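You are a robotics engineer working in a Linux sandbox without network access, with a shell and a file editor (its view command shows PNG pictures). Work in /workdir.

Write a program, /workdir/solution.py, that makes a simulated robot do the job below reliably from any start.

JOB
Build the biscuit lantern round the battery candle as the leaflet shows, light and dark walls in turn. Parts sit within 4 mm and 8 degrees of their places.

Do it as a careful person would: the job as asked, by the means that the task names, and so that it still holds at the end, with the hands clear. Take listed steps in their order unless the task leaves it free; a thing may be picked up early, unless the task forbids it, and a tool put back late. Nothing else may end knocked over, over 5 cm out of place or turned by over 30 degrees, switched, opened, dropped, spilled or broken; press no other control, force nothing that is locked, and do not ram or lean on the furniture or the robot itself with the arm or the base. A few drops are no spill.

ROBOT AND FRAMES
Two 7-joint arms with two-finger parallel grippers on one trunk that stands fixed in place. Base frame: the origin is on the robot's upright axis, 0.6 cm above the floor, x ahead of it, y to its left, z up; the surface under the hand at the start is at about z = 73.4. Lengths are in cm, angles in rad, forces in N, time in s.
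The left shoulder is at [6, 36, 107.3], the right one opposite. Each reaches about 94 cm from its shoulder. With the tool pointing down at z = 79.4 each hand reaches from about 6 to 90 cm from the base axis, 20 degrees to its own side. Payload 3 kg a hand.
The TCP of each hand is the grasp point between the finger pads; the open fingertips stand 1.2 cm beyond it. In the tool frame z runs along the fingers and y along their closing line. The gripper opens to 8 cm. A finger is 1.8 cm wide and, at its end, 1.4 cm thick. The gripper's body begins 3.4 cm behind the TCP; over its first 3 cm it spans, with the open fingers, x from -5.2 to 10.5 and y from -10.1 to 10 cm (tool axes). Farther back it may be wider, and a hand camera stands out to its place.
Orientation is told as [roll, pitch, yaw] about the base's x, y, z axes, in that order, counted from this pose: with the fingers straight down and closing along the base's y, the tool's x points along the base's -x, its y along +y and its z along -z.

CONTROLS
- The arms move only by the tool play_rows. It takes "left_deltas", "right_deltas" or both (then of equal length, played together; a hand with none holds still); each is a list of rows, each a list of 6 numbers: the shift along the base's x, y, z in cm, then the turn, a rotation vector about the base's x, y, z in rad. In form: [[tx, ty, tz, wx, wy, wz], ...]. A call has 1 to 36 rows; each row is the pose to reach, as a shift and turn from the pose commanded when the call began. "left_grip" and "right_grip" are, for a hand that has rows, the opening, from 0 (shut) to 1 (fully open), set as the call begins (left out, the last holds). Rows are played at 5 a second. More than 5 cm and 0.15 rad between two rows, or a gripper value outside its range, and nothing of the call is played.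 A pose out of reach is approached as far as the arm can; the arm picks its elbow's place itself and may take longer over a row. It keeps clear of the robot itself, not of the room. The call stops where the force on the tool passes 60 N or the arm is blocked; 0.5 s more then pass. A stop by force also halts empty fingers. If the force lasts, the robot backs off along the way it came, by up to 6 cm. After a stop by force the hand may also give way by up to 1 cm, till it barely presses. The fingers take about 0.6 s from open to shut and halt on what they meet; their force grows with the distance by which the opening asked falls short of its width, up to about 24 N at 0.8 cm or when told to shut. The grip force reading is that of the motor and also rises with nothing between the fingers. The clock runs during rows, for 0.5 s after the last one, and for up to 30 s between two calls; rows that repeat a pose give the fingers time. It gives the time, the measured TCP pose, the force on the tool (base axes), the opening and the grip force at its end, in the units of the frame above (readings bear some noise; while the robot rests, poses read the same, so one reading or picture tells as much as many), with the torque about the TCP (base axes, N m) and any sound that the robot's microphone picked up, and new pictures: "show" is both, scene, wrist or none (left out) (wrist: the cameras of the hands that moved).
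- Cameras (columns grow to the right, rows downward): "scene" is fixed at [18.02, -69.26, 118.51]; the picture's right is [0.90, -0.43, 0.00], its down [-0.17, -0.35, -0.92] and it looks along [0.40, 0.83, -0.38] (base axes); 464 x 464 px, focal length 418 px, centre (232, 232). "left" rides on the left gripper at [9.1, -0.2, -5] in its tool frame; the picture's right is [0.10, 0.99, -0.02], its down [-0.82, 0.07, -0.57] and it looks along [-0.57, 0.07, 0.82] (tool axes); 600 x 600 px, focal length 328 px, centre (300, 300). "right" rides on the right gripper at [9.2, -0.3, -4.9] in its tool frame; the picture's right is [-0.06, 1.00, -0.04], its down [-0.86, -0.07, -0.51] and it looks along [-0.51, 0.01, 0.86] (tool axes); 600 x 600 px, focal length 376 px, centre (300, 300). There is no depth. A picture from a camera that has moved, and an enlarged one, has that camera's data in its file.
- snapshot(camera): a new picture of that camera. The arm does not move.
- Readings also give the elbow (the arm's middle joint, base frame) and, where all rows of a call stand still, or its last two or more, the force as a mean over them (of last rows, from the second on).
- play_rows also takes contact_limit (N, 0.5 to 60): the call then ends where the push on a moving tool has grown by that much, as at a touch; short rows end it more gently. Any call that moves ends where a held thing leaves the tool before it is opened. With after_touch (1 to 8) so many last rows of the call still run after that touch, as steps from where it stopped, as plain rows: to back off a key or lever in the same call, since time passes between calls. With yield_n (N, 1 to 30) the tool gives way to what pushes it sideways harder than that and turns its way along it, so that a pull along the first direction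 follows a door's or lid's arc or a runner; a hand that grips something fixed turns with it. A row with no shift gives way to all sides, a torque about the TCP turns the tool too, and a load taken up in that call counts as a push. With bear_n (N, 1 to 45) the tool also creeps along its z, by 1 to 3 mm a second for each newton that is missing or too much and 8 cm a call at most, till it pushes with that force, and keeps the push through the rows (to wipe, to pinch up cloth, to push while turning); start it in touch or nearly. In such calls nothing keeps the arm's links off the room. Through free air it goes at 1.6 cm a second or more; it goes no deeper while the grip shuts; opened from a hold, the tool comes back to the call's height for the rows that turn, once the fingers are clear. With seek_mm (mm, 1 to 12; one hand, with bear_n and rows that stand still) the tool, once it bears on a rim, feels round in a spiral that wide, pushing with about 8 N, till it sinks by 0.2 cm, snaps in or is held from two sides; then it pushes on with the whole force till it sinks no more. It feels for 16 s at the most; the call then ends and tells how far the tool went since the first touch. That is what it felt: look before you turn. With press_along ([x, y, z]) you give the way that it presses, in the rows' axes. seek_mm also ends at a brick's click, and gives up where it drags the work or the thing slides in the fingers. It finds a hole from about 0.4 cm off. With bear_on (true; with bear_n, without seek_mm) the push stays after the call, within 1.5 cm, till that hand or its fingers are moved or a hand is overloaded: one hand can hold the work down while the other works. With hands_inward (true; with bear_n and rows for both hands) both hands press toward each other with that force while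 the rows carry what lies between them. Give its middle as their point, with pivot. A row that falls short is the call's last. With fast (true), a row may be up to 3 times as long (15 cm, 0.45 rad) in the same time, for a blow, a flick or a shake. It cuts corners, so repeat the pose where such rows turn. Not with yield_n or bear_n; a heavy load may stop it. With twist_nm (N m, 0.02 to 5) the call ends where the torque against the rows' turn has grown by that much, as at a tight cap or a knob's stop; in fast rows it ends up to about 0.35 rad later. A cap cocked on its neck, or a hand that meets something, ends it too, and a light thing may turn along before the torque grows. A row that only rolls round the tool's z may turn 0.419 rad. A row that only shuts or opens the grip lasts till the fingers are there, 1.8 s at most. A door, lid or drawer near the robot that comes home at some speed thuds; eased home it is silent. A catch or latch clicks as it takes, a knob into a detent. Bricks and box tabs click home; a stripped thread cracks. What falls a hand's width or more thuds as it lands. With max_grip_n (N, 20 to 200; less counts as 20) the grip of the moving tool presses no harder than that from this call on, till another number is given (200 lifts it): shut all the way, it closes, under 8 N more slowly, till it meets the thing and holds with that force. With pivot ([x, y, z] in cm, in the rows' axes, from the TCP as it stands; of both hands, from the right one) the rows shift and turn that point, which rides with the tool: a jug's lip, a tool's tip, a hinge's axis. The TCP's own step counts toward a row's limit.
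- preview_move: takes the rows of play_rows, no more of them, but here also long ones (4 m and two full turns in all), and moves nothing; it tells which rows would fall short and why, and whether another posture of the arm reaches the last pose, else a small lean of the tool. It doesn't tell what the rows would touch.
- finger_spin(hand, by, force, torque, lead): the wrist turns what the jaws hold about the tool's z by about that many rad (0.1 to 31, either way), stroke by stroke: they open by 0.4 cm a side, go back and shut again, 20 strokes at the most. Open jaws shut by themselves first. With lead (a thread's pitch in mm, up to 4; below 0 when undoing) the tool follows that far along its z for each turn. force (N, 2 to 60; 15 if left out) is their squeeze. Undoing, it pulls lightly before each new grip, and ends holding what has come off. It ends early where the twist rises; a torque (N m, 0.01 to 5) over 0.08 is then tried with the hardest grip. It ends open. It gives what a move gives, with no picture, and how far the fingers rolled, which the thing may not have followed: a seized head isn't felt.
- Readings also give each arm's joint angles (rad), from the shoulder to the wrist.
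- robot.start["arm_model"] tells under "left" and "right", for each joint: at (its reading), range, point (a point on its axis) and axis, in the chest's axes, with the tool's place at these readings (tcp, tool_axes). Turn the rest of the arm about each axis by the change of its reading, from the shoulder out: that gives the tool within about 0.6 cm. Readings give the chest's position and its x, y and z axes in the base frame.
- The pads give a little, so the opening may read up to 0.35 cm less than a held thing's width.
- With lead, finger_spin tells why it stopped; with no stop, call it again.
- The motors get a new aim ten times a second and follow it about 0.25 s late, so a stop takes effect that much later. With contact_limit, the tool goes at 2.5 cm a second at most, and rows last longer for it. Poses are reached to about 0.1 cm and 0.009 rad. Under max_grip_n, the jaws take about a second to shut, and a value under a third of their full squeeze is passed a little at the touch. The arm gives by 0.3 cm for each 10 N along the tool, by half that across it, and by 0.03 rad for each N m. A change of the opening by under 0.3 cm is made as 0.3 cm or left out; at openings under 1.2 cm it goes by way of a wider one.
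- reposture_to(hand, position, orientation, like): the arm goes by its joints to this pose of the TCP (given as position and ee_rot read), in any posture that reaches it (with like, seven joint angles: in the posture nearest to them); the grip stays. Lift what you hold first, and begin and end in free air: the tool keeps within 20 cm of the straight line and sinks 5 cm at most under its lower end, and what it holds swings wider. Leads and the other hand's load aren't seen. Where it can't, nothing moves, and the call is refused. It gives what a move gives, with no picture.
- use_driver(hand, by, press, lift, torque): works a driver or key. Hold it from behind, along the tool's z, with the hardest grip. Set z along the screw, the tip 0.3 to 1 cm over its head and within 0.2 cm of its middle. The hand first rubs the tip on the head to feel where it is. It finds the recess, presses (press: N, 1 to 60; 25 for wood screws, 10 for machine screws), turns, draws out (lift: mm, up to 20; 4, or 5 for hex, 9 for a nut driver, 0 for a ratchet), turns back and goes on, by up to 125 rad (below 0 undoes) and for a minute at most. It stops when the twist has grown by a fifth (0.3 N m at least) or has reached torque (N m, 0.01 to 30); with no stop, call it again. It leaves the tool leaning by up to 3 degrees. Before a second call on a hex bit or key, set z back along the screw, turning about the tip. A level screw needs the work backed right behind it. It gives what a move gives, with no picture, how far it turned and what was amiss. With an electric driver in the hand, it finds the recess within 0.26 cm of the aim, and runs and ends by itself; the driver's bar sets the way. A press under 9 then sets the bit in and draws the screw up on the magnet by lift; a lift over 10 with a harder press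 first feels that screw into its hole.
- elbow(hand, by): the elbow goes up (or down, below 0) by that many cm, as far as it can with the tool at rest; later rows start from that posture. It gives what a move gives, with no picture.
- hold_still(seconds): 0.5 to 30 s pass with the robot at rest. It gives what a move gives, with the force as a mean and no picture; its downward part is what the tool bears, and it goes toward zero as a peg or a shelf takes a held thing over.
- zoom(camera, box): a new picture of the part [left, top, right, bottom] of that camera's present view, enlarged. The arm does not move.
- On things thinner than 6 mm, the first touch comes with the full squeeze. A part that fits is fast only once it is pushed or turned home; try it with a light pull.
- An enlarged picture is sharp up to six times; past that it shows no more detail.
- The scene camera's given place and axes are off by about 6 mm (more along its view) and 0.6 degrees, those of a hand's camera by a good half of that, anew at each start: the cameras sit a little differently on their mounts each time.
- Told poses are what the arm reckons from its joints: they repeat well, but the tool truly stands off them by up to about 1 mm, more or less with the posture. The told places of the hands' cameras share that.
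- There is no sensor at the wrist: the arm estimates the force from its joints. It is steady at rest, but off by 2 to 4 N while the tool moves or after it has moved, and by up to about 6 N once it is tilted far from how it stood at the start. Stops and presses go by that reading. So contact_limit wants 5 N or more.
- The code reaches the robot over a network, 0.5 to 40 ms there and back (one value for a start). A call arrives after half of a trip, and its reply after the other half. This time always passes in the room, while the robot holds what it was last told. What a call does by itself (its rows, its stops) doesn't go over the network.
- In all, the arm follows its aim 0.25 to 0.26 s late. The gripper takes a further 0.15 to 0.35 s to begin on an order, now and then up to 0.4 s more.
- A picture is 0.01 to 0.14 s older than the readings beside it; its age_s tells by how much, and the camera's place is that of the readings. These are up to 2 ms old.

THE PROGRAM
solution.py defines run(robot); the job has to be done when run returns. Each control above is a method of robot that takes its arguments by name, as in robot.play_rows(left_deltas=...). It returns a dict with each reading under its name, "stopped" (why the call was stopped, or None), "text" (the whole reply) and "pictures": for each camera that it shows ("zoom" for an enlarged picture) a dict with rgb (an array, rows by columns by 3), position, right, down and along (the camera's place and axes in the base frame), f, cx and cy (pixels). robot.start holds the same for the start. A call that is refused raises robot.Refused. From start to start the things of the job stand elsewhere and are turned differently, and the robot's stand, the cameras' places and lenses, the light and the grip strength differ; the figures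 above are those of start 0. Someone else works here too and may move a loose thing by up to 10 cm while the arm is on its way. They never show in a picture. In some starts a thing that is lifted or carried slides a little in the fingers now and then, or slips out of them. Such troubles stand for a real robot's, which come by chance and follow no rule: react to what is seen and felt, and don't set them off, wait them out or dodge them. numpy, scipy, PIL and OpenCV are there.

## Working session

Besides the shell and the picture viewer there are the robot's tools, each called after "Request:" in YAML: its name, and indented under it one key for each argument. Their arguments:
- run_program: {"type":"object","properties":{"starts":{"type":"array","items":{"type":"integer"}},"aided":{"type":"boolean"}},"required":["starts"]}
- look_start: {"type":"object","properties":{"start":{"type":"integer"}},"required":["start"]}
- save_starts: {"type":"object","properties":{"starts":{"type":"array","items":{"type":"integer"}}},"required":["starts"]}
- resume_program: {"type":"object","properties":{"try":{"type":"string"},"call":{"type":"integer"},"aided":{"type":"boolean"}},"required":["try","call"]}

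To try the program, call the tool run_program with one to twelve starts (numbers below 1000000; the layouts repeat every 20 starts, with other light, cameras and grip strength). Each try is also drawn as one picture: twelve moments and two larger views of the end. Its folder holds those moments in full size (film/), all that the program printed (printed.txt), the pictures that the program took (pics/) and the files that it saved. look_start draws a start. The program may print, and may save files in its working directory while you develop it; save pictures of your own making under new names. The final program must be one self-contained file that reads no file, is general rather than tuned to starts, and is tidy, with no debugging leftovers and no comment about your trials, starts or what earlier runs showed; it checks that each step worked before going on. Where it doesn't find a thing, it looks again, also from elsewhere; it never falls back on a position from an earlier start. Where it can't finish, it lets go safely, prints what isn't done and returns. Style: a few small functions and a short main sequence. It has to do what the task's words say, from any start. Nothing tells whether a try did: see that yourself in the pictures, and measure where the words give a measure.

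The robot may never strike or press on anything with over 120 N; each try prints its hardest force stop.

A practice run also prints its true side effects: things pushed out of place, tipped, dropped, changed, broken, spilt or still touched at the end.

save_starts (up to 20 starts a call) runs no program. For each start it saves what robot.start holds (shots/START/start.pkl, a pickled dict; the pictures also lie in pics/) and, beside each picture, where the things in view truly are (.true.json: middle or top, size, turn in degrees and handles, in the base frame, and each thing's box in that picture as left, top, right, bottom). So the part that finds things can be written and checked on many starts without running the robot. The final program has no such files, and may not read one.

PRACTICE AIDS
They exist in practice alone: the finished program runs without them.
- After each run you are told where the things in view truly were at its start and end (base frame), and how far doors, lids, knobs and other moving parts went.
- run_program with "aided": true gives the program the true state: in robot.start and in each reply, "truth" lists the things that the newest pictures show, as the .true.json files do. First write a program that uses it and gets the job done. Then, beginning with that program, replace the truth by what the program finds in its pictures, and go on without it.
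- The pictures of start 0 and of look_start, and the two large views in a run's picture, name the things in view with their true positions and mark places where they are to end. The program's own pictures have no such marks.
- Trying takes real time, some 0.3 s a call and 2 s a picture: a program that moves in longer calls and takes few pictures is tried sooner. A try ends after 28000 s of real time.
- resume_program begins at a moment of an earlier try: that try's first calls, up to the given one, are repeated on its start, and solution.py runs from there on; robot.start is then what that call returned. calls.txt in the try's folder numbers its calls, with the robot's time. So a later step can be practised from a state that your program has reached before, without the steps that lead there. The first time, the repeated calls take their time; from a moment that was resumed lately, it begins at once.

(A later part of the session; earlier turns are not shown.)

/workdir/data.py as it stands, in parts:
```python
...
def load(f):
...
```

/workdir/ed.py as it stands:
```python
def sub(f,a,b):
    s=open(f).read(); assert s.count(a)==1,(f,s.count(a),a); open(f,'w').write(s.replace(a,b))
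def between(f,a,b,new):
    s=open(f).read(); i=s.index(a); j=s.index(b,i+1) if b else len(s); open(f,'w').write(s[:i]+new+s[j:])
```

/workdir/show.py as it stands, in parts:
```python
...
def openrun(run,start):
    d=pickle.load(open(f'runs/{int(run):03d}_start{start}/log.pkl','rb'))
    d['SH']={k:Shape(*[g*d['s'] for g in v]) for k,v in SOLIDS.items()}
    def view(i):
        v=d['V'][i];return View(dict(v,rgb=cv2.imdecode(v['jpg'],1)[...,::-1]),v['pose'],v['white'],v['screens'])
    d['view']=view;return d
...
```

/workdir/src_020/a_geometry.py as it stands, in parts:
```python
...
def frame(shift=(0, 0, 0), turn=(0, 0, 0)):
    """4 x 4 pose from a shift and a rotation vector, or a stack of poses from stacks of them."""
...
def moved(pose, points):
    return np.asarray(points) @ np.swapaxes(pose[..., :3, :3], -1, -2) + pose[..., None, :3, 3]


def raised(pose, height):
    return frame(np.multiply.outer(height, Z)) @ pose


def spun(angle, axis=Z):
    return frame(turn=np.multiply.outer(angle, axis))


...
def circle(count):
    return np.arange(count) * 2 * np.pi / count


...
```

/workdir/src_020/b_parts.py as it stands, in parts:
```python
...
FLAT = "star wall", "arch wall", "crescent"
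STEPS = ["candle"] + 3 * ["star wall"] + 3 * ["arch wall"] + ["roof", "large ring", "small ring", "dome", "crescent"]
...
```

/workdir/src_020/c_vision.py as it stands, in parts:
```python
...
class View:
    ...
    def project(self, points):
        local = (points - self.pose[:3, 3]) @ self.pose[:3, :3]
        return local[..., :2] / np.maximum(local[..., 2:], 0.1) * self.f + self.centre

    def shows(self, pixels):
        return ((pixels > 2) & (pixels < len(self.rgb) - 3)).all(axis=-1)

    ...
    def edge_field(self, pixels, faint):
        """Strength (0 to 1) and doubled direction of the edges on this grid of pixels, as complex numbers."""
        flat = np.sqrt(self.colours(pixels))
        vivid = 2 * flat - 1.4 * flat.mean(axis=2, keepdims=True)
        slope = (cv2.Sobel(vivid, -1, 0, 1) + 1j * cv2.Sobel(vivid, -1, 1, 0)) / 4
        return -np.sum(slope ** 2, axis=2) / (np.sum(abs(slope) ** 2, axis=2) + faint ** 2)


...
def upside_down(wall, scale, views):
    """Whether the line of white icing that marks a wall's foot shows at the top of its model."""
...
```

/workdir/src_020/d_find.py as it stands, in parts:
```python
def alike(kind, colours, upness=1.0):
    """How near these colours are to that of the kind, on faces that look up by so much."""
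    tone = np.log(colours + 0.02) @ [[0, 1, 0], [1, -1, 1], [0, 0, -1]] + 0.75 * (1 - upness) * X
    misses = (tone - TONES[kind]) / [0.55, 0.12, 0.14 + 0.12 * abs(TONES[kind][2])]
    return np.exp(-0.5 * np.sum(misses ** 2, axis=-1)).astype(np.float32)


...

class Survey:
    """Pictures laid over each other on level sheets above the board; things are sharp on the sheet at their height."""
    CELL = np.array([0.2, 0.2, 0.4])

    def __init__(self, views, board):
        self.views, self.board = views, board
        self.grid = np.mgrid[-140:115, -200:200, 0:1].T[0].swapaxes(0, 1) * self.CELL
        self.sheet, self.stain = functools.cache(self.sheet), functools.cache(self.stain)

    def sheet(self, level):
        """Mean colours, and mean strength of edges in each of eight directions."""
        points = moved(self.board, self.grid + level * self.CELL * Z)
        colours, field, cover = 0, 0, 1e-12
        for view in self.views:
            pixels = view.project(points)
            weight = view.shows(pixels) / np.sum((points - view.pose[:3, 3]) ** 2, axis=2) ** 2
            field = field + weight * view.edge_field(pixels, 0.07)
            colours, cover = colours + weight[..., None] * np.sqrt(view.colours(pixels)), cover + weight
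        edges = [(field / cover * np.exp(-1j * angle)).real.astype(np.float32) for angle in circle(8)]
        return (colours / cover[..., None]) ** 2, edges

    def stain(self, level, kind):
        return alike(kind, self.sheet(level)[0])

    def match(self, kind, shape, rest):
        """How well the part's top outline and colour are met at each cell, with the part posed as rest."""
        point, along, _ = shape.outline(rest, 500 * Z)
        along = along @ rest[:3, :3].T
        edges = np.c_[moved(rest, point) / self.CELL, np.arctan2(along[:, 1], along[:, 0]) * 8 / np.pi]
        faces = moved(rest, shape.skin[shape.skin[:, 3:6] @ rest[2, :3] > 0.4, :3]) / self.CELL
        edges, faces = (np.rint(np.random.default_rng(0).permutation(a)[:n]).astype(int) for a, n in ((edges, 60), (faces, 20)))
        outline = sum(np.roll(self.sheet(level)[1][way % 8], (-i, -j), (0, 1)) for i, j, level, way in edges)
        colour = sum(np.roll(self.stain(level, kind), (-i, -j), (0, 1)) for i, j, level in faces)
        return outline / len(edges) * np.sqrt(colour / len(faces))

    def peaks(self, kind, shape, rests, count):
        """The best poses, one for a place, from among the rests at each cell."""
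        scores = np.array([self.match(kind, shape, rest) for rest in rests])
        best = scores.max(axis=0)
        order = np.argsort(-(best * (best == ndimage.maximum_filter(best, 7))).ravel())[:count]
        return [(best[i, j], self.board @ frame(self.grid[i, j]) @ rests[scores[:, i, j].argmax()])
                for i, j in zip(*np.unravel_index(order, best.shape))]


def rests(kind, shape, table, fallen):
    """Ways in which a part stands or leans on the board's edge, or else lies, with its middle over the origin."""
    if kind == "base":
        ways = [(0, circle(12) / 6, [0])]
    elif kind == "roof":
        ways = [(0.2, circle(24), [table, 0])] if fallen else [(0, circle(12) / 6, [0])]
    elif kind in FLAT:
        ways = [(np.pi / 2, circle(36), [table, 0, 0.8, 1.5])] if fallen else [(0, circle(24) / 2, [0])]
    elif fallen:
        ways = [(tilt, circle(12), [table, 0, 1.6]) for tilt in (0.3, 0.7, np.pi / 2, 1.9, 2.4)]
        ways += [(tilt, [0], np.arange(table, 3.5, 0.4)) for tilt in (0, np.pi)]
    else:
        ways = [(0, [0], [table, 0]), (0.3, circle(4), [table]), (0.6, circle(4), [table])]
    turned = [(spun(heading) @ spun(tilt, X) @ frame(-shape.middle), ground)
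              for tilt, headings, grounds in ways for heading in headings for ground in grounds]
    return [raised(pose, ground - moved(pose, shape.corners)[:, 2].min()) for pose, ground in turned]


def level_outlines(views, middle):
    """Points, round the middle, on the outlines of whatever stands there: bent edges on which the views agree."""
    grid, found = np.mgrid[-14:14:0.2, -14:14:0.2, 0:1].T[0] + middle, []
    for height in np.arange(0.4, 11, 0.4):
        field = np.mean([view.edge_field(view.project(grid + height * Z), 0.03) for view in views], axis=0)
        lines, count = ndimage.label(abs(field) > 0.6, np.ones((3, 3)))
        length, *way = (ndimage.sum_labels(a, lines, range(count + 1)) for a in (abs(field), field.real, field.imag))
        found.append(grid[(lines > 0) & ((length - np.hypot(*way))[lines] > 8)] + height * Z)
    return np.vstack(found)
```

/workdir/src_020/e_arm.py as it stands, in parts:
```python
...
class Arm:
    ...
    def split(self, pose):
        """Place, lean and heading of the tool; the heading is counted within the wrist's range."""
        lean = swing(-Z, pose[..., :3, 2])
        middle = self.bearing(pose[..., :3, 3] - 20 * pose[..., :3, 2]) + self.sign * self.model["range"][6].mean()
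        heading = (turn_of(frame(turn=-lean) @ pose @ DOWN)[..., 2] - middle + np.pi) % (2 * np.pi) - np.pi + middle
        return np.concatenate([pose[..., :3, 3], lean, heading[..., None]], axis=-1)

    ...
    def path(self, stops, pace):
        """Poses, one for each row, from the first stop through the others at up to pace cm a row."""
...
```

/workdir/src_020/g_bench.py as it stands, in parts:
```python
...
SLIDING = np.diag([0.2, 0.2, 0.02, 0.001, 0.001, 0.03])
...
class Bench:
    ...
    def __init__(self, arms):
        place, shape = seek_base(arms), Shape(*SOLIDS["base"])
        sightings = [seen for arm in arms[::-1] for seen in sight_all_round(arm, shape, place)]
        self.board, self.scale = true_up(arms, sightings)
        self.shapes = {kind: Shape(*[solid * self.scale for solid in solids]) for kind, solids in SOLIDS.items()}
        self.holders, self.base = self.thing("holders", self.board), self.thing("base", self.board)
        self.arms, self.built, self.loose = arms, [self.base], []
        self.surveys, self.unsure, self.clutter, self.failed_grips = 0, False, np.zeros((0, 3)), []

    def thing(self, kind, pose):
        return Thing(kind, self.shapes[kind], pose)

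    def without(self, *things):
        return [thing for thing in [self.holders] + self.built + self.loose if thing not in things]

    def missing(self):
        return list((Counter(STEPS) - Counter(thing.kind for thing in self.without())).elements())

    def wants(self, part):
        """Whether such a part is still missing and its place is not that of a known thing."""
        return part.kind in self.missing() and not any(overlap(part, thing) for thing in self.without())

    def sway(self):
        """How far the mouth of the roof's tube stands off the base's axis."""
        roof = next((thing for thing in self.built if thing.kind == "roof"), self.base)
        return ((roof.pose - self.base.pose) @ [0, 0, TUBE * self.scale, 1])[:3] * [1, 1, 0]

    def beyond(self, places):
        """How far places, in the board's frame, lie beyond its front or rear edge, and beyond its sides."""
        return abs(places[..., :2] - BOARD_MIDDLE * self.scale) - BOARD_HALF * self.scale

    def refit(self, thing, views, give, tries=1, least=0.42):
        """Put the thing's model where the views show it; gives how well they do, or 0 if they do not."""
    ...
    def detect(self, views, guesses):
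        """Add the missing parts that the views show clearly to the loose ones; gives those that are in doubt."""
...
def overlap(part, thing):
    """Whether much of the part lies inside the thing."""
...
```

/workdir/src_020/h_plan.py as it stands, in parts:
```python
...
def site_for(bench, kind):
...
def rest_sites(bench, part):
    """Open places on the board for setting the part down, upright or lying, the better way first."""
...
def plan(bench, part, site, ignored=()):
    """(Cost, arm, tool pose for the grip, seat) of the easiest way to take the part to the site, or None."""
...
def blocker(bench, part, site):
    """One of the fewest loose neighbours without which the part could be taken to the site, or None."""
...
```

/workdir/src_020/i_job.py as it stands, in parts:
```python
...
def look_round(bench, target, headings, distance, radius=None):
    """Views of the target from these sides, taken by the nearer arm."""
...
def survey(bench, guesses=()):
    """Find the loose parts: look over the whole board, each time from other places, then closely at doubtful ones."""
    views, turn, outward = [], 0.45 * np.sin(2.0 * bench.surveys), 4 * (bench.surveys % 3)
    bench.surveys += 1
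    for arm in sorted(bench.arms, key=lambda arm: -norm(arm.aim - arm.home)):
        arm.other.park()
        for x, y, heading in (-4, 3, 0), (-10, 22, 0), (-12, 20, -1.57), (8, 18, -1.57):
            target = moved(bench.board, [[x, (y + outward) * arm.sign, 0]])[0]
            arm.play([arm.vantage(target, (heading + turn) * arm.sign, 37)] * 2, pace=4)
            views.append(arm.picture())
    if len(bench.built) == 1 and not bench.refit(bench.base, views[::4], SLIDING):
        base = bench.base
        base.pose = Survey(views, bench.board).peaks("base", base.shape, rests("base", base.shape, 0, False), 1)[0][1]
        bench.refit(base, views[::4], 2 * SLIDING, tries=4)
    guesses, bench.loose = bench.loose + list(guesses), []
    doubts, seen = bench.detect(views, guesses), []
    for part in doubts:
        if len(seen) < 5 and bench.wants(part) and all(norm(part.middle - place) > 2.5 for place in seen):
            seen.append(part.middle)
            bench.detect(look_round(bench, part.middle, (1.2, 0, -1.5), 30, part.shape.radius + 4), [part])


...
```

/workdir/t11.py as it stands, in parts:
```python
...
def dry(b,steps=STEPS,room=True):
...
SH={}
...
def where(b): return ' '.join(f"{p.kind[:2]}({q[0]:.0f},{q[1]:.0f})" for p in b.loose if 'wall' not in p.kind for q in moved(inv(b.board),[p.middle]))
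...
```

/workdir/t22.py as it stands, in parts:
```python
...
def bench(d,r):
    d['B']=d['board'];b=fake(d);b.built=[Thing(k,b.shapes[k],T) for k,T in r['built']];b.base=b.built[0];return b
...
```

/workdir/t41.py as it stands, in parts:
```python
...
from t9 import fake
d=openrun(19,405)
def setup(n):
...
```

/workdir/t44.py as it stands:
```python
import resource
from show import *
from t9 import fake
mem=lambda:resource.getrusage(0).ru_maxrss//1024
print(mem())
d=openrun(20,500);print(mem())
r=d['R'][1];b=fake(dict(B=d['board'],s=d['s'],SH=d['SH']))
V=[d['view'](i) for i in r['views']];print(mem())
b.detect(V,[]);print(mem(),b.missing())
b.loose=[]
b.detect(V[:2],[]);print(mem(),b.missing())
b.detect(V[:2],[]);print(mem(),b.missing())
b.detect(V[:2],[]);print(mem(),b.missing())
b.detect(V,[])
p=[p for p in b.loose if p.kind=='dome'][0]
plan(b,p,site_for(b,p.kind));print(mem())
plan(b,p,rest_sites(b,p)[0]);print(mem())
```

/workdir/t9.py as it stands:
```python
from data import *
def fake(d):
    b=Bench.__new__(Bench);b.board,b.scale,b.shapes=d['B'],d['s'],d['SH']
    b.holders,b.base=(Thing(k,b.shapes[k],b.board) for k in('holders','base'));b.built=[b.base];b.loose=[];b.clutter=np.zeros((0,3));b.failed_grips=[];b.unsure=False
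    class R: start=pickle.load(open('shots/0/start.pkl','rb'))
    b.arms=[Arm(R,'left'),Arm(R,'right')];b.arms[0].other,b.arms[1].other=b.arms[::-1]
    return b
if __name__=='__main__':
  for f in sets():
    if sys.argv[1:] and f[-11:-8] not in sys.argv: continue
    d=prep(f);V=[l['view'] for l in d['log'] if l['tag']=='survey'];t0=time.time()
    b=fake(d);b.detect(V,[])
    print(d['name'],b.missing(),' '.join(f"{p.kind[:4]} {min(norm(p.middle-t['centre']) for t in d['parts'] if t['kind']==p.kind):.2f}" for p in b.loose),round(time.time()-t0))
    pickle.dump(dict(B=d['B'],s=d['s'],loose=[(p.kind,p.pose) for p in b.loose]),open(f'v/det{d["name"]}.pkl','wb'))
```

View /workdir/v/a.jpg

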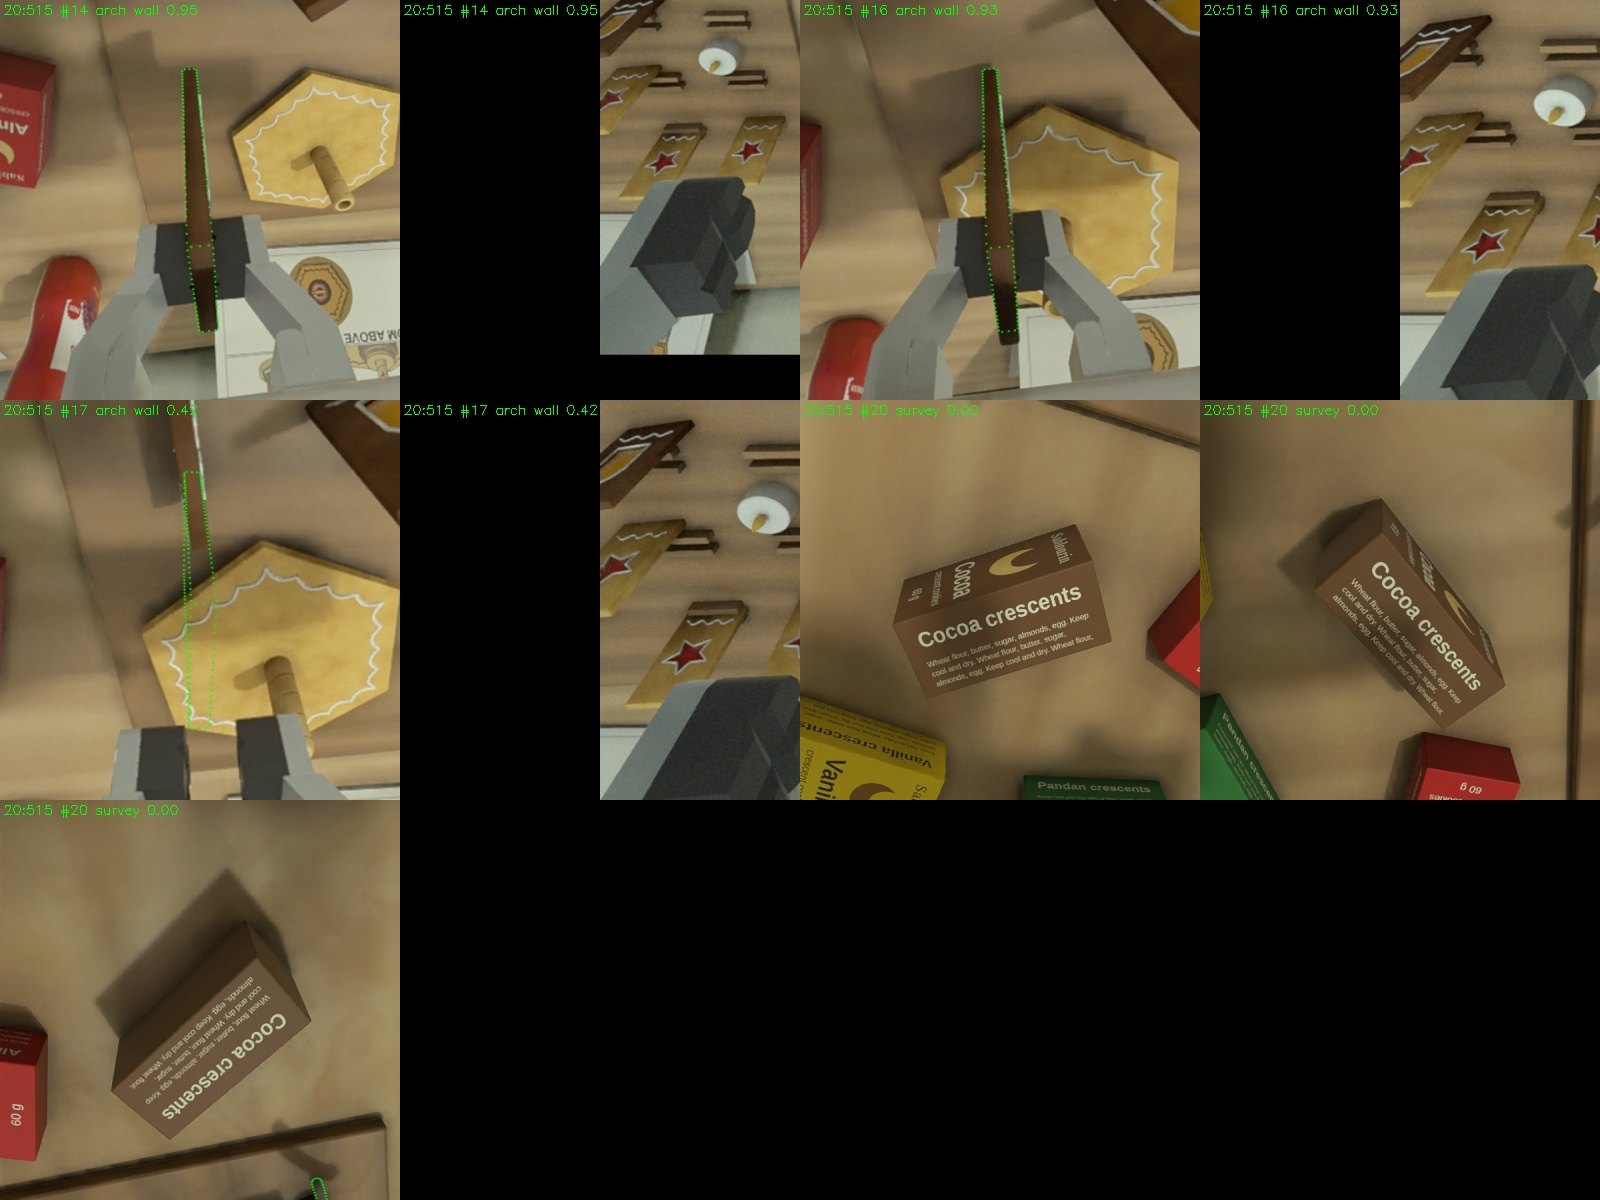

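```bash
cd /workdir; grep -n -B30 "cannot be gripped" runs/020_start515/log.txt | grep -v "None" | cut -c1-400; grep -n -B12 -A6 "TROUBLE the right" runs/020_start505/log.txt | cut -c1-300;  grep -n -B12 -A3 "TROUBLE" runs/020_start518/log.txt | cut -c1-200; grep -c . runs/020_start5*/log.txt; grep -h "SQUEEZE\|SOUND\|REPOST\|FAIL\|NOT SEAT" runs/020_start5*/log.txt | cut -c1-200
```

```text
297-1449.2 c814 survey#174 [(3,)] MISSING ['arch wall']
298-1449.2 c814 TROUBLE no arch wall was found
299-1483.8 c838 survey#175 [('small', 55.4, -13.6, 75.1, 0), ('roof', 72.5, -25.5, 77.7, 0), ('large', 54.5, 2.7, 75.1, 0), ('dome', 48.1, -20.7, 75.0, 31), ('cresc', 53.2, -30.3, 77.5, 0), (8,)] MISSING ['arch wall']
301-1509.9 c847 survey#176 [(3,)] MISSING ['arch wall']
302-1524.4 c853 survey#177 [(3,)] MISSING ['arch wall']
303-1538.2 c859 survey#178 [(3,)] MISSING ['arch wall']
304-1553.0 c865 survey#179 [(3,)] MISSING ['arch wall']
305-1568.5 c871 survey#180 [(3,)] MISSING ['arch wall']
306-1568.5 c871 TROUBLE no arch wall was found
307-1602.6 c895 survey#181 [('small', 55.4, -13.6, 75.2, 0), ('roof', 72.5, -25.5, 77.8, 0), ('dome', 48.1, -20.7, 75.1, 29), ('large', 54.5, 2.7, 75.0, 0), ('cresc', 53.2, -30.3, 77.6, 1), (8,)] MISSING ['arch wall']
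308-1628.4 c903 survey#182 [('arch ', 56.4, -38.7, 78.9, 0), (3,)]  []
309-1628.4 c903 plan arch wall cost 0.21 right [ 56.36 -38.65  82.2   -0.     0.     0.     0.27] [73.77 -3.41 83.94 -0.   -0.    0.    1.54] 0.0s
310-1635.4 c907    fit#183 arch wall q0.64 col0.34 n6 [0.06 -1.23 -0.36 | 18.0 -7.7 12.2] 
311-1635.4 c907 UPSIDE_DOWN True
327:1635.4 c907 TROUBLE the arch wall cannot be gripped where it is
278- 705.5 c442    fit#156 base q0.78 col0.22 n1 [0.00 0.00 0.00 | -0.0 0.0 -0.2] 
279- 705.5 c442    fit#157 roof q0.82 col0.42 n1 [0.00 0.09 0.04 | 0.1 -0.0 0.2] 
280- 705.5 c442 SEATED roof [-0.00 0.10 0.04 | 0.1 -0.0 0.2]
281- 707.9 c443 plan large ring cost 2.35 right [ 55.58 -29.45  75.74   0.23  -0.05   0.    -1.39] [66.02  0.03 86.67  0.11 -0.13  0.    0.73] 0.2s
282- 728.6 c453 scan#158 5002
283- 736.2 c457    fit#159 large ring q0.88 col0.39 n1 [-0.05 0.04 0.07 | 0.2 0.3 -1.3] 
284- 736.2 c457 plan large ring cost 2.61 right [ 55.53 -29.42  76.06   0.08   0.1   -0.    -1.91] [66.01 -0.12 86.9   0.15 -0.31  0.    0.47] 0.1s
285- 749.1 c460   play right {'contact_limit': 9} miss [-0.05 0.01 -0.02 | -0.1 -0.2 0.1] gap 6.38 0.1 F [ 0.1 -2.5 -0.3] 
286- 749.1 c461    fit#160 large ring q0.83 col0.20 n1 [0.06 0.10 -0.04 | -0.2 0.0 -0.0] 
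287- 749.1 c461    fit#161 large ring q0.85 col0.26 n1 [-0.03 -0.07 -0.07 | -0.4 0.0 -0.0] 
288- 750.8 c462   play right {'contact_limit': 9} miss [0.07 -0.25 -2.23 | -0.1 -0.5 0.2] gap 6.38 0.0 F [ 0.7 -1.9  1.3] stopped in row 5 (right hand): the force on the tool changed by as much as was asked; the commanded pose now lies on the row's line, as far along as the tool got
289- 750.8 c462   TEXT ["right joints allow a turn about the tool's z of: [0.873, -6.283]", "stopped in row 5 (right hand): the force on the tool changed by as much as was asked; the commanded pose now lies on the row's line, as far along as the tool got"] [ 55.56 -29.41  78.3    0.07   0.1   -0.   
290: 750.8 c462 TROUBLE the right arm stopped: stopped in row 5 (right hand): the force on the tool changed by as much as was asked; the commanded pose now lies on the row's line, as far along as the tool got
291- 764.1 c469 REPOSTURE right [0.565, -0.737, -0.698, 2.588, -0.485, 1.204, 0.19] [-0.209, -0.56, -0.007, 2.613, -0.007, 1.087, -0.209] None
292- 790.3 c487 survey#162 [('small', 47.2, -11.7, 74.9, 0), ('dome', 50.8, 26.3, 75.4, 0), ('large', 55.5, -29.5, 74.8, 23), ('cresc', 49.1, -26.0, 77.3, 0), (8,)]  []
293- 790.3 c487 plan large ring cost 6.08 right [ 55.54 -29.51  75.63  -0.     0.22   0.     1.01] [66.66  0.25 86.58  0.15  0.46 -0.   -0.32] 0.1s
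294- 815.1 c495 scan#163 4915
295- 822.6 c499    fit#164 large ring q0.88 col0.38 n1 [-0.00 0.12 0.04 | 0.1 1.7 -0.4] 
296- 822.6 c499 plan large ring None 0.0s
302- 695.1 c471 scan#177 4415
303- 709.0 c477    fit#178 small ring q0.94 col0.79 n1 [-0.01 0.02 0.13 | -0.4 -1.7 -0.9] 
304- 709.0 c477 plan small ring cost 2.17 right [ 50.57 -25.26  75.41  -0.03  -0.26   0.     0.27] [69.95  3.83 88.15 -0.09  0.15  0.    0.55] 0.1s
305- 717.8 c480   play right {'contact_limit': 9} miss [-0.00 -0.00 -0.02 | 0.1 0.1 -0.0] gap 5.18 0.1 F [-0.9 -1.4  0.1] 
306- 717.8 c481    fit#179 small ring q0.91 col0.63 n1 [0.02 -0.02 -0.01 | -0.0 -0.0 -0.2] 
307- 717.8 c481    fit#180 small ring q0.93 col0.68 n1 [-0.02 0.01 0.01 | -0.0 0.0 -0.1] 
308- 720.7 c482   play right {'contact_limit': 9} miss [0.01 0.01 0.01 | 0.1 0.1 -0.0] gap 5.18 0.1 F [-0.6 -0.9 -0.9] 
309- 728.3 c489   feel 4.14 1.3
310- 735.7 c496   feel 4.1 1.4
311- 743.1 c503   feel 4.1 1.9
312- 743.1 c503 PINCH 4.14 4.1 1.9 True 22s
313- 759.7 c515   feel 4.03 0.1
314: 759.7 c515 TROUBLE the small ring has slipped out of the fingers
315- 772.8 c527   feel 4.03 0.0
316- 794.3 c542 REPOSTURE right [0.461, -0.691, -0.613, 2.597, -0.408, 1.169, 0.134] [-0.213, -0.56, -0.005, 2.613, -0.003, 1.086, -0.218] None
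317- 805.0 c550 survey#181 [('small', 50.5, -25.5, 74.9, 24), ('dome', 56.1, -14.6, 75.7, 0), ('cresc', 53.6, -22.1, 77.7, 0), (8,)]  []
runs/020_start500/log.txt:434
runs/020_start501/log.txt:418
runs/020_start502/log.txt:411
runs/020_start503/log.txt:5
runs/020_start504/log.txt:442
runs/020_start505/log.txt:472
runs/020_start506/log.txt:414
runs/020_start507/log.txt:438
runs/020_start508/log.txt:410
runs/020_start515/log.txt:349
runs/020_start516/log.txt:9
runs/020_start518/log.txt:427
 239.7 c146 REPOSTURE right [-0.808, -0.649, 0.536, 2.595, 0.344, 1.152, -0.511] [-0.211, -0.559, -0.007, 2.609, -0.002, 1.093, -0.215] None
 313.2 c193 REPOSTURE left [2.182, 0.719, -2.477, 2.592, 0.457, 1.189, -0.611] [-0.211, -0.56, -0.007, 2.615, -0.003, 1.087, -0.211] None
 599.3 c382 REPOSTURE left [-1.019, -0.75, 0.716, 2.59, 0.501, 1.206, -0.644] [-0.213, -0.559, -0.003, 2.613, -0.005, 1.086, -0.211] None
 826.4 c529 REPOSTURE right [0.241, -0.613, -0.421, 2.604, -0.265, 1.117, 0.009] [-0.209, -0.562, -0.009, 2.615, -0.005, 1.086, -0.215] None
 840.5 c536 REPOSTURE left [0.449, -0.682, -0.6, 2.597, -0.401, 1.164, 0.122] [-0.209, -0.562, -0.009, 2.615, -0.003, 1.086, -0.22] None
 987.8 c631 REPOSTURE right [0.243, -0.609, -0.419, 2.604, -0.264, 1.121, 0.003] [-0.209, -0.56, -0.009, 2.615, -0.005, 1.084, -0.215] None
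 112.9 c55 REPOSTURE right [-0.801, -0.651, 0.529, 2.602, 0.344, 1.145, -0.513] [-0.209, -0.56, -0.005, 2.613, -0.007, 1.087, -0.208] None
 547.4 c357 REPOSTURE left [-1.012, -0.745, 0.707, 2.588, 0.494, 1.204, -0.639] [-0.209, -0.56, -0.009, 2.613, -0.003, 1.087, -0.216] None
 838.2 c559 REPOSTURE left [-0.82, -0.663, 0.546, 2.608, 0.363, 1.141, -0.527] [-0.213, -0.56, -0.007, 2.613, -0.002, 1.089, -0.218] None
 868.2 c574 REPOSTURE right [0.309, -0.627, -0.48, 2.599, -0.305, 1.133, 0.045] [-0.209, -0.559, -0.009, 2.611, -0.005, 1.089, -0.213] None
 960.0 c641 REPOSTURE left [-1.052, -0.768, 0.738, 2.587, 0.524, 1.22, -0.665] [-0.209, -0.562, -0.009, 2.615, -0.009, 1.086, -0.209] None
 657.4 c453 REPOSTURE left [0.503, -0.698, -0.644, 2.588, -0.433, 1.18, 0.157] [-0.206, -0.56, -0.009, 2.613, -0.005, 1.089, -0.213] None
 961.3 c662 REPOSTURE right [0.326, -0.641, -0.503, 2.602, -0.314, 1.134, 0.044] [-0.211, -0.559, -0.007, 2.609, -0.005, 1.093, -0.218] None
 238.2 c144 REPOSTURE left [0.274, -0.625, -0.449, 2.604, -0.286, 1.127, 0.028] [-0.215, -0.559, -0.003, 2.611, -0.003, 1.089, -0.216] None
 470.7 c280 REPOSTURE right [-2.105, 1.166, 2.155, 2.534, -0.871, 1.532, 0.538] [-0.211, -0.56, -0.007, 2.611, -0.002, 1.091, -0.211] None
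 764.1 c469 REPOSTURE right [0.565, -0.737, -0.698, 2.588, -0.485, 1.204, 0.19] [-0.209, -0.56, -0.007, 2.613, -0.007, 1.087, -0.209] None
 845.3 c510 REPOSTURE right [0.291, -0.63, -0.468, 2.604, -0.295, 1.129, 0.038] [-0.211, -0.559, -0.009, 2.609, -0.003, 1.091, -0.218] None
1062.0 c652 REPOSTURE right [0.314, -0.627, -0.482, 2.599, -0.309, 1.134, 0.047] [-0.208, -0.564, -0.012, 2.613, -0.003, 1.087, -0.218] None
 167.9 c101 REPOSTURE right [-0.775, -0.644, 0.506, 2.602, 0.328, 1.14, -0.497] [-0.215, -0.559, -0.002, 2.611, -0.005, 1.089, -0.213] None
 846.1 c556 REPOSTURE right [0.51, -0.71, -0.656, 2.592, -0.44, 1.182, 0.157] [-0.215, -0.56, -0.005, 2.613, -0.002, 1.086, -0.215] None
   5.5 c3 REPOSTURE right [0.274, -0.625, -0.456, 2.606, -0.284, 1.127, 0.019] [-0.208, -0.562, -0.012, 2.613, -0.005, 1.091, -0.216] None
  41.7 c24 REPOSTURE right [-0.883, -0.677, 0.597, 2.594, 0.398, 1.169, -0.557] [-0.211, -0.56, -0.007, 2.613, -0.002, 1.086, -0.216] None
 107.3 c55 REPOSTURE right [-0.941, -0.71, 0.649, 2.594, 0.442, 1.182, -0.595] [-0.209, -0.56, -0.009, 2.613, 0.0, 1.087, -0.216] None
 727.0 c492 REPOSTURE left [-0.874, -0.677, 0.59, 2.597, 0.401, 1.162, -0.564] [-0.209, -0.562, -0.009, 2.613, -0.003, 1.089, -0.216] None
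 233.7 c147 NOT SEATED arch wall [-0.58 -0.22 -0.11 | -0.5 -0.9 -6.0]
 772.1 c495 REPOSTURE left [0.346, -0.641, -0.513, 2.599, -0.33, 1.138, 0.065] [-0.208, -0.559, -0.009, 2.613, -0.005, 1.087, -0.215] None
 889.0 c550 REPOSTURE right [0.508, -0.707, -0.651, 2.59, -0.442, 1.183, 0.159] [-0.211, -0.56, -0.007, 2.615, -0.005, 1.084, -0.216] None
1500.0 c841 REPOSTURE left [-0.665, -0.614, 0.412, 2.606, 0.255, 1.121, -0.428] [-0.208, -0.562, -0.009, 2.613, -0.005, 1.086, -0.209] None
  84.8 c45 REPOSTURE left [-0.757, -0.637, 0.494, 2.602, 0.312, 1.136, -0.482] [-0.213, -0.56, -0.003, 2.613, -0.007, 1.089, -0.211] None
 794.3 c542 REPOSTURE right [0.461, -0.691, -0.613, 2.597, -0.408, 1.169, 0.134] [-0.213, -0.56, -0.005, 2.613, -0.003, 1.086, -0.218] None
```

```bash
cd /workdir && cat > /tmp/e.py <<'E'
import sys;sys.path.insert(0,'.')
from ed import *
between('src/d_find.py','class Survey:','\n\ndef rests','''class Survey:
    """Pictures laid over each other on level sheets above the board; things are sharp on the sheet at their height."""
    CELL = np.array([0.2, 0.2, 0.4])

    def __init__(self, views, board):
        self.views, self.board, self.sheets = views, board, {}
        self.grid = np.mgrid[-140:115, -200:200, 0:1].T[0].swapaxes(0, 1) * self.CELL

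    def sheet(self, level):
        """Mean colours and mean field of edges."""
        if level not in self.sheets:
            points = moved(self.board, self.grid + level * self.CELL * Z)
            colours, field, cover = 0, 0, 1e-12
            for view in self.views:
                pixels = view.project(points)
                weight = view.shows(pixels) / np.sum((points - view.pose[:3, 3]) ** 2, axis=2) ** 2
                field = field + weight * view.edge_field(pixels, 0.07)
                colours, cover = colours + weight[..., None] * np.sqrt(view.colours(pixels)), cover + weight
            self.sheets[level] = np.float32(colours / cover[..., None]) ** 2, np.complex64(field / cover)
        return self.sheets[level]

    def match(self, shape, rest, edges, stain):
        """How well the part's top outline and colour are met at each cell, with the part posed as rest."""
        def some(rows, count):
            return np.rint(np.random.default_rng(0).permutation(rows)[:count]).astype(int)

        point, along, _ = shape.outline(rest, 500 * Z)
        along = along @ rest[:3, :3].T
        rim = some(np.c_[moved(rest, point) / self.CELL, np.arctan2(along[:, 1], along[:, 0]) * 8 / np.pi], 60)
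        faces = some(moved(rest, shape.skin[shape.skin[:, 3:6] @ rest[2, :3] > 0.4, :3]) / self.CELL, 20)
        outline = sum(np.roll(edges(level, way % 8), (-i, -j), (0, 1)) for i, j, level, way in rim)
        colour = sum(np.roll(stain(level), (-i, -j), (0, 1)) for i, j, level in faces)
        return outline / len(rim) * np.sqrt(colour / len(faces))

    def peaks(self, kind, shape, poses, count):
        """Scores and poses of the best matches, one for a place, with the part in any of the poses at any cell."""
        edges = functools.lru_cache(64)(lambda level, way: np.float32((self.sheet(level)[1] / 1j ** (way / 2)).real))
        stain = functools.cache(lambda level: alike(kind, self.sheet(level)[0]))
        best, which = 0, 0
        for index, pose in enumerate(poses):
            score = self.match(shape, pose, edges, stain)
            best, which = np.maximum(best, score), np.where(score > best, index, which)
        order = np.argsort(-(best * (best == ndimage.maximum_filter(best, 7))).ravel())[:count]
        return [(best[i, j], self.board @ frame(self.grid[i, j]) @ poses[which[i, j]])
                for i, j in zip(*np.unravel_index(order, best.shape))]
''')
between('src/d_find.py','def rests','\n\ndef level_outlines','''def rests(kind, shape, table, fallen):
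    """Ways in which a part stands or leans on the board's edge, or else lies, with its middle over the origin."""
    if kind == "base":
        ways = [(0, circle(12) / 6, [0])]
    elif kind == "roof":
        ways = [(0.2 * X, circle(24), [table, 0])] if fallen else [(0, circle(12) / 6, [table, 0])]
    elif kind in FLAT and fallen:
        ways = [(np.pi / 2 * X, circle(36), [table, 0, 0.8, 1.5]), (np.pi / 2 * Y, circle(36) / 2, [table, 0]),
                (0, circle(24) / 2, [table])]
    elif kind in FLAT:
        ways = [(0, circle(24) / 2, [0])]
    elif fallen:
        ways = [(tilt * X, circle(12), [table, 0, 1.6]) for tilt in (0.3, 0.7, np.pi / 2, 1.9, 2.4)]
        ways += [(tilt * X, [0], np.arange(table, 3.5, 0.4)) for tilt in (0, np.pi)]
    else:
        ways = [(0, [0], [table, 0]), (0.3 * X, circle(4), [table]), (0.6 * X, circle(4), [table])]
    turned = [(spun(heading) @ frame(turn=tilt) @ frame(-shape.middle), ground)
              for tilt, headings, grounds in ways for ground in grounds for heading in headings]
    return [raised(pose, ground - moved(pose, shape.corners)[:, 2].min()) for pose, ground in turned]
''')
between('src/g_bench.py','    def wants','\n    def sway','''    def wants(self, part):
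        """Whether such a part is still missing, and it neither floats beside the board nor lies in a known thing."""
        corners = moved(inv(self.board) @ part.pose, part.shape.corners)
        afloat = self.beyond(corners.mean(axis=0)).max() > 2.5 and corners[:, 2].min() > -0.6
        return part.kind in self.missing() and not afloat and not any(overlap(part, thing) for thing in self.without())
''')
sub('src/g_bench.py','self.surveys, self.unsure, self.clutter, self.failed_grips = 0, False, np.zeros((0, 3)), []','''self.surveys, self.unsure, self.clutter = 0, False, np.zeros((0, 3))
        self.failed_grips, self.vain_looks = [], []''')
sub('src/i_job.py','''    doubts, seen = bench.detect(views, guesses), []
    for part in doubts:
        if len(seen) < 5 and bench.wants(part) and all(norm(part.middle - place) > 2.5 for place in seen):
            seen.append(part.middle)
            bench.detect(look_round(bench, part.middle, (1.2, 0, -1.5), 30, part.shape.radius + 4), [part])
''','''    doubts = (part for part in bench.detect(views, guesses)
              if bench.wants(part) and all(norm(part.middle - spot) > 2.5 for spot in bench.vain_looks[-9:]))
    for part in itertools.islice(doubts, 5):
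        spot, count = part.middle, len(bench.loose)
        bench.detect(look_round(bench, spot, (1.2, 0, -1.5), 30, part.shape.radius + 4), [part])
        bench.vain_looks += [spot] * (len(bench.loose) == count)
''')
E
python3 /tmp/e.py && ./build.sh && time OMP_NUM_THREADS=1 python3 t44.py; sed -i 's/d=openrun(19,405)/d=openrun(*sys.argv.pop(1).split(":"))/' t41.py; OMP_NUM_THREADS=1 python3 t41.py 20:515 19 175 181 182
```

```text
97
130
171
336 []
336 ['small ring', 'dome', 'crescent']
336 ['small ring', 'dome', 'crescent']
336 ['small ring', 'dome', 'crescent']
336
336
19 [('large', 54.5, 2.7, 75.1, 1), ('dome', 48.1, -20.7, 75.1, 30), ('roof', 72.5, -25.5, 77.8, 0), ('small', 55.4, -13.6, 75.2, 0), ('candl', 63.7, 19.9, 76.3, 2), ('star ', 65.5, 10.8, 78.8, 0), ('star ', 74.0, 21.6, 78.8, 0), ('star ', 75.0, 12.4, 78.8, 0), ('arch ', 59.4, -28.5, 76.7, 90), ('arch ', 60.1, -22.1, 78.9, 0), ('cresc', 53.2, -30.3, 77.5, 0), ('arch ', 56.9, 14.5, 78.8, 0)] [] 19.265989303588867
175 [('small', 55.4, -13.6, 75.1, 0), ('roof', 72.5, -25.5, 77.7, 0), ('large', 54.5, 2.7, 75.1, 1), ('dome', 48.1, -20.7, 75.0, 30), ('arch ', 59.4, -28.5, 76.7, 89), ('cresc', 53.2, -30.3, 77.5, 0)] [] 12.99804949760437
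181 [('roof', 72.4, -25.5, 77.8, 0), ('small', 55.4, -13.7, 75.2, 0), ('large', 54.5, 2.7, 75.0, 0), ('dome', 48.1, -20.7, 75.1, 29), ('arch ', 59.4, -28.5, 76.8, 90), ('cresc', 53.2, -30.3, 77.6, 1)] [] 12.366828441619873
182 [('small', 55.4, -13.6, 75.2, 0), ('roof', 72.5, -25.5, 77.8, 0), ('dome', 48.1, -20.7, 75.1, 29), ('large', 54.5, 2.7, 75.0, 0), ('cresc', 53.2, -30.3, 77.6, 1), ('arch ', 59.4, -28.5, 76.8, 90)] [] 3.1638896465301514
real	0m41.947s
user	0m41.856s
sys	0m0.637s
```

```bash
cd /workdir && cat > t45.py <<'E'
import tracemalloc
from show import *
from t11 import *
import t11
t11.ALL=True
d=openrun(20,515)
r=d['R'][19];b=fake(dict(B=d['board'],s=d['s'],SH=d['SH']))
b.loose=[b.thing(k,T) for k,T in pickle.load(open('v/l405_19.pkl','rb'))]
p=b.loose[8];V=[d['view'](i) for i in r['views']];print(p.pose.round(2),upside_down(p,b.scale,[v for v in V if v.shows(v.project(p.middle))]))
for flip in 0,1:
    b.built=[b.base];b.loose=[b.thing(k,T) for k,T in pickle.load(open('v/l405_19.pkl','rb'))];p=b.loose[8]
    if flip: p.pose=p.pose @ frame(2 * p.shape.middle, np.pi * Y)
    dry(b,STEPS[:7],False);print(*out)
b.built=[b.base];b.loose=[b.thing(k,T) for k,T in pickle.load(open('v/l405_19.pkl','rb'))]
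tracemalloc.start()
def pk(n): print(n,[x>>20 for x in tracemalloc.get_traced_memory()]);tracemalloc.reset_peak()
b.refit(b.base,V[::4],SLIDING);pk('base')
b.refit(b.loose[0],V[:4],SLIDING);pk('ring')
b.loose=[];b.detect(V,[]);pk('detect')
E
OMP_NUM_THREADS=1 python3 t45.py
```

```text
[[ -0.01  -0.02   1.    55.08]
 [  0.     1.     0.02 -28.57]
 [ -1.     0.01  -0.01  76.78]
 [  0.     0.     0.     1.  ]] True
ca:l2/0 st:l0/0 st:l0/0 st:l0/0 ar:r0/0 ar:l0/0 ASIDE(ro:r0/0) ASIDE(ro:r0/0) ar:r54/36$2.4
ca:l2/0 st:l0/0 st:l0/0 st:l0/0 ar:r0/0 ar:l0/0 TROUBLE: THE ARCH WALL CANNOT BE GRIPPED WHERE IT IS FAILED
base [0, 86]
ring [0, 26]
detect [0, 101]
```

```bash
cd /workdir && cat > t46.py <<'E'
from show import *
from t11 import *
import t11
t11.ALL=True
d=openrun(20,515)
b=fake(dict(B=d['board'],s=d['s'],SH=d['SH']))
b.loose=[b.thing(k,T) for k,T in pickle.load(open('v/l405_19.pkl','rb'))];p=b.loose[8]
p.pose=p.pose @ frame(2 * p.shape.middle, np.pi * Y)
dry(b,STEPS[:6],False)
def look(p):
  for g in [site_for(b,p.kind)]+rest_sites(b,p):
    r=plan(b,p,g);r2=plan(b,p,g,b.loose);n=blocker(b,p,g)
    print(p.kind,r and r[0],r2 and (r2[0],r2[1].side,r2[1].split(r2[2])),n and (n.kind,n.middle))
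look(p);look([x for x in b.loose if x.kind=='crescent'][0])
dry(b,STEPS[6:],False);print(*out)
E
OMP_NUM_THREADS=1 python3 t46.py
```

```text
arch wall None None None
arch wall None None None
arch wall None None None
crescent 1.9477580037391462 (np.float64(0.14335124810193137), 'right', array([ 53.22, -30.3 ,  78.6 ,  -0.  ,   0.  ,   0.  ,  -0.8 ])) ('arch wall', array([ 59.36, -28.47,  76.75]))
crescent 5.303211480105682 (np.float64(5.163134164545144), 'right', array([ 53.22, -30.3 ,  79.27,   0.55,  -0.56,   0.  ,   0.77])) ('arch wall', array([ 59.36, -28.47,  76.75]))
crescent 1.9113614656286695 (np.float64(0.06362749986503609), 'right', array([ 53.22, -30.3 ,  78.6 ,  -0.  ,   0.  ,   0.  ,  -0.8 ])) ('arch wall', array([ 59.36, -28.47,  76.75]))
TROUBLE: THE ARCH WALL CANNOT BE GRIPPED WHERE IT IS FAILED
```

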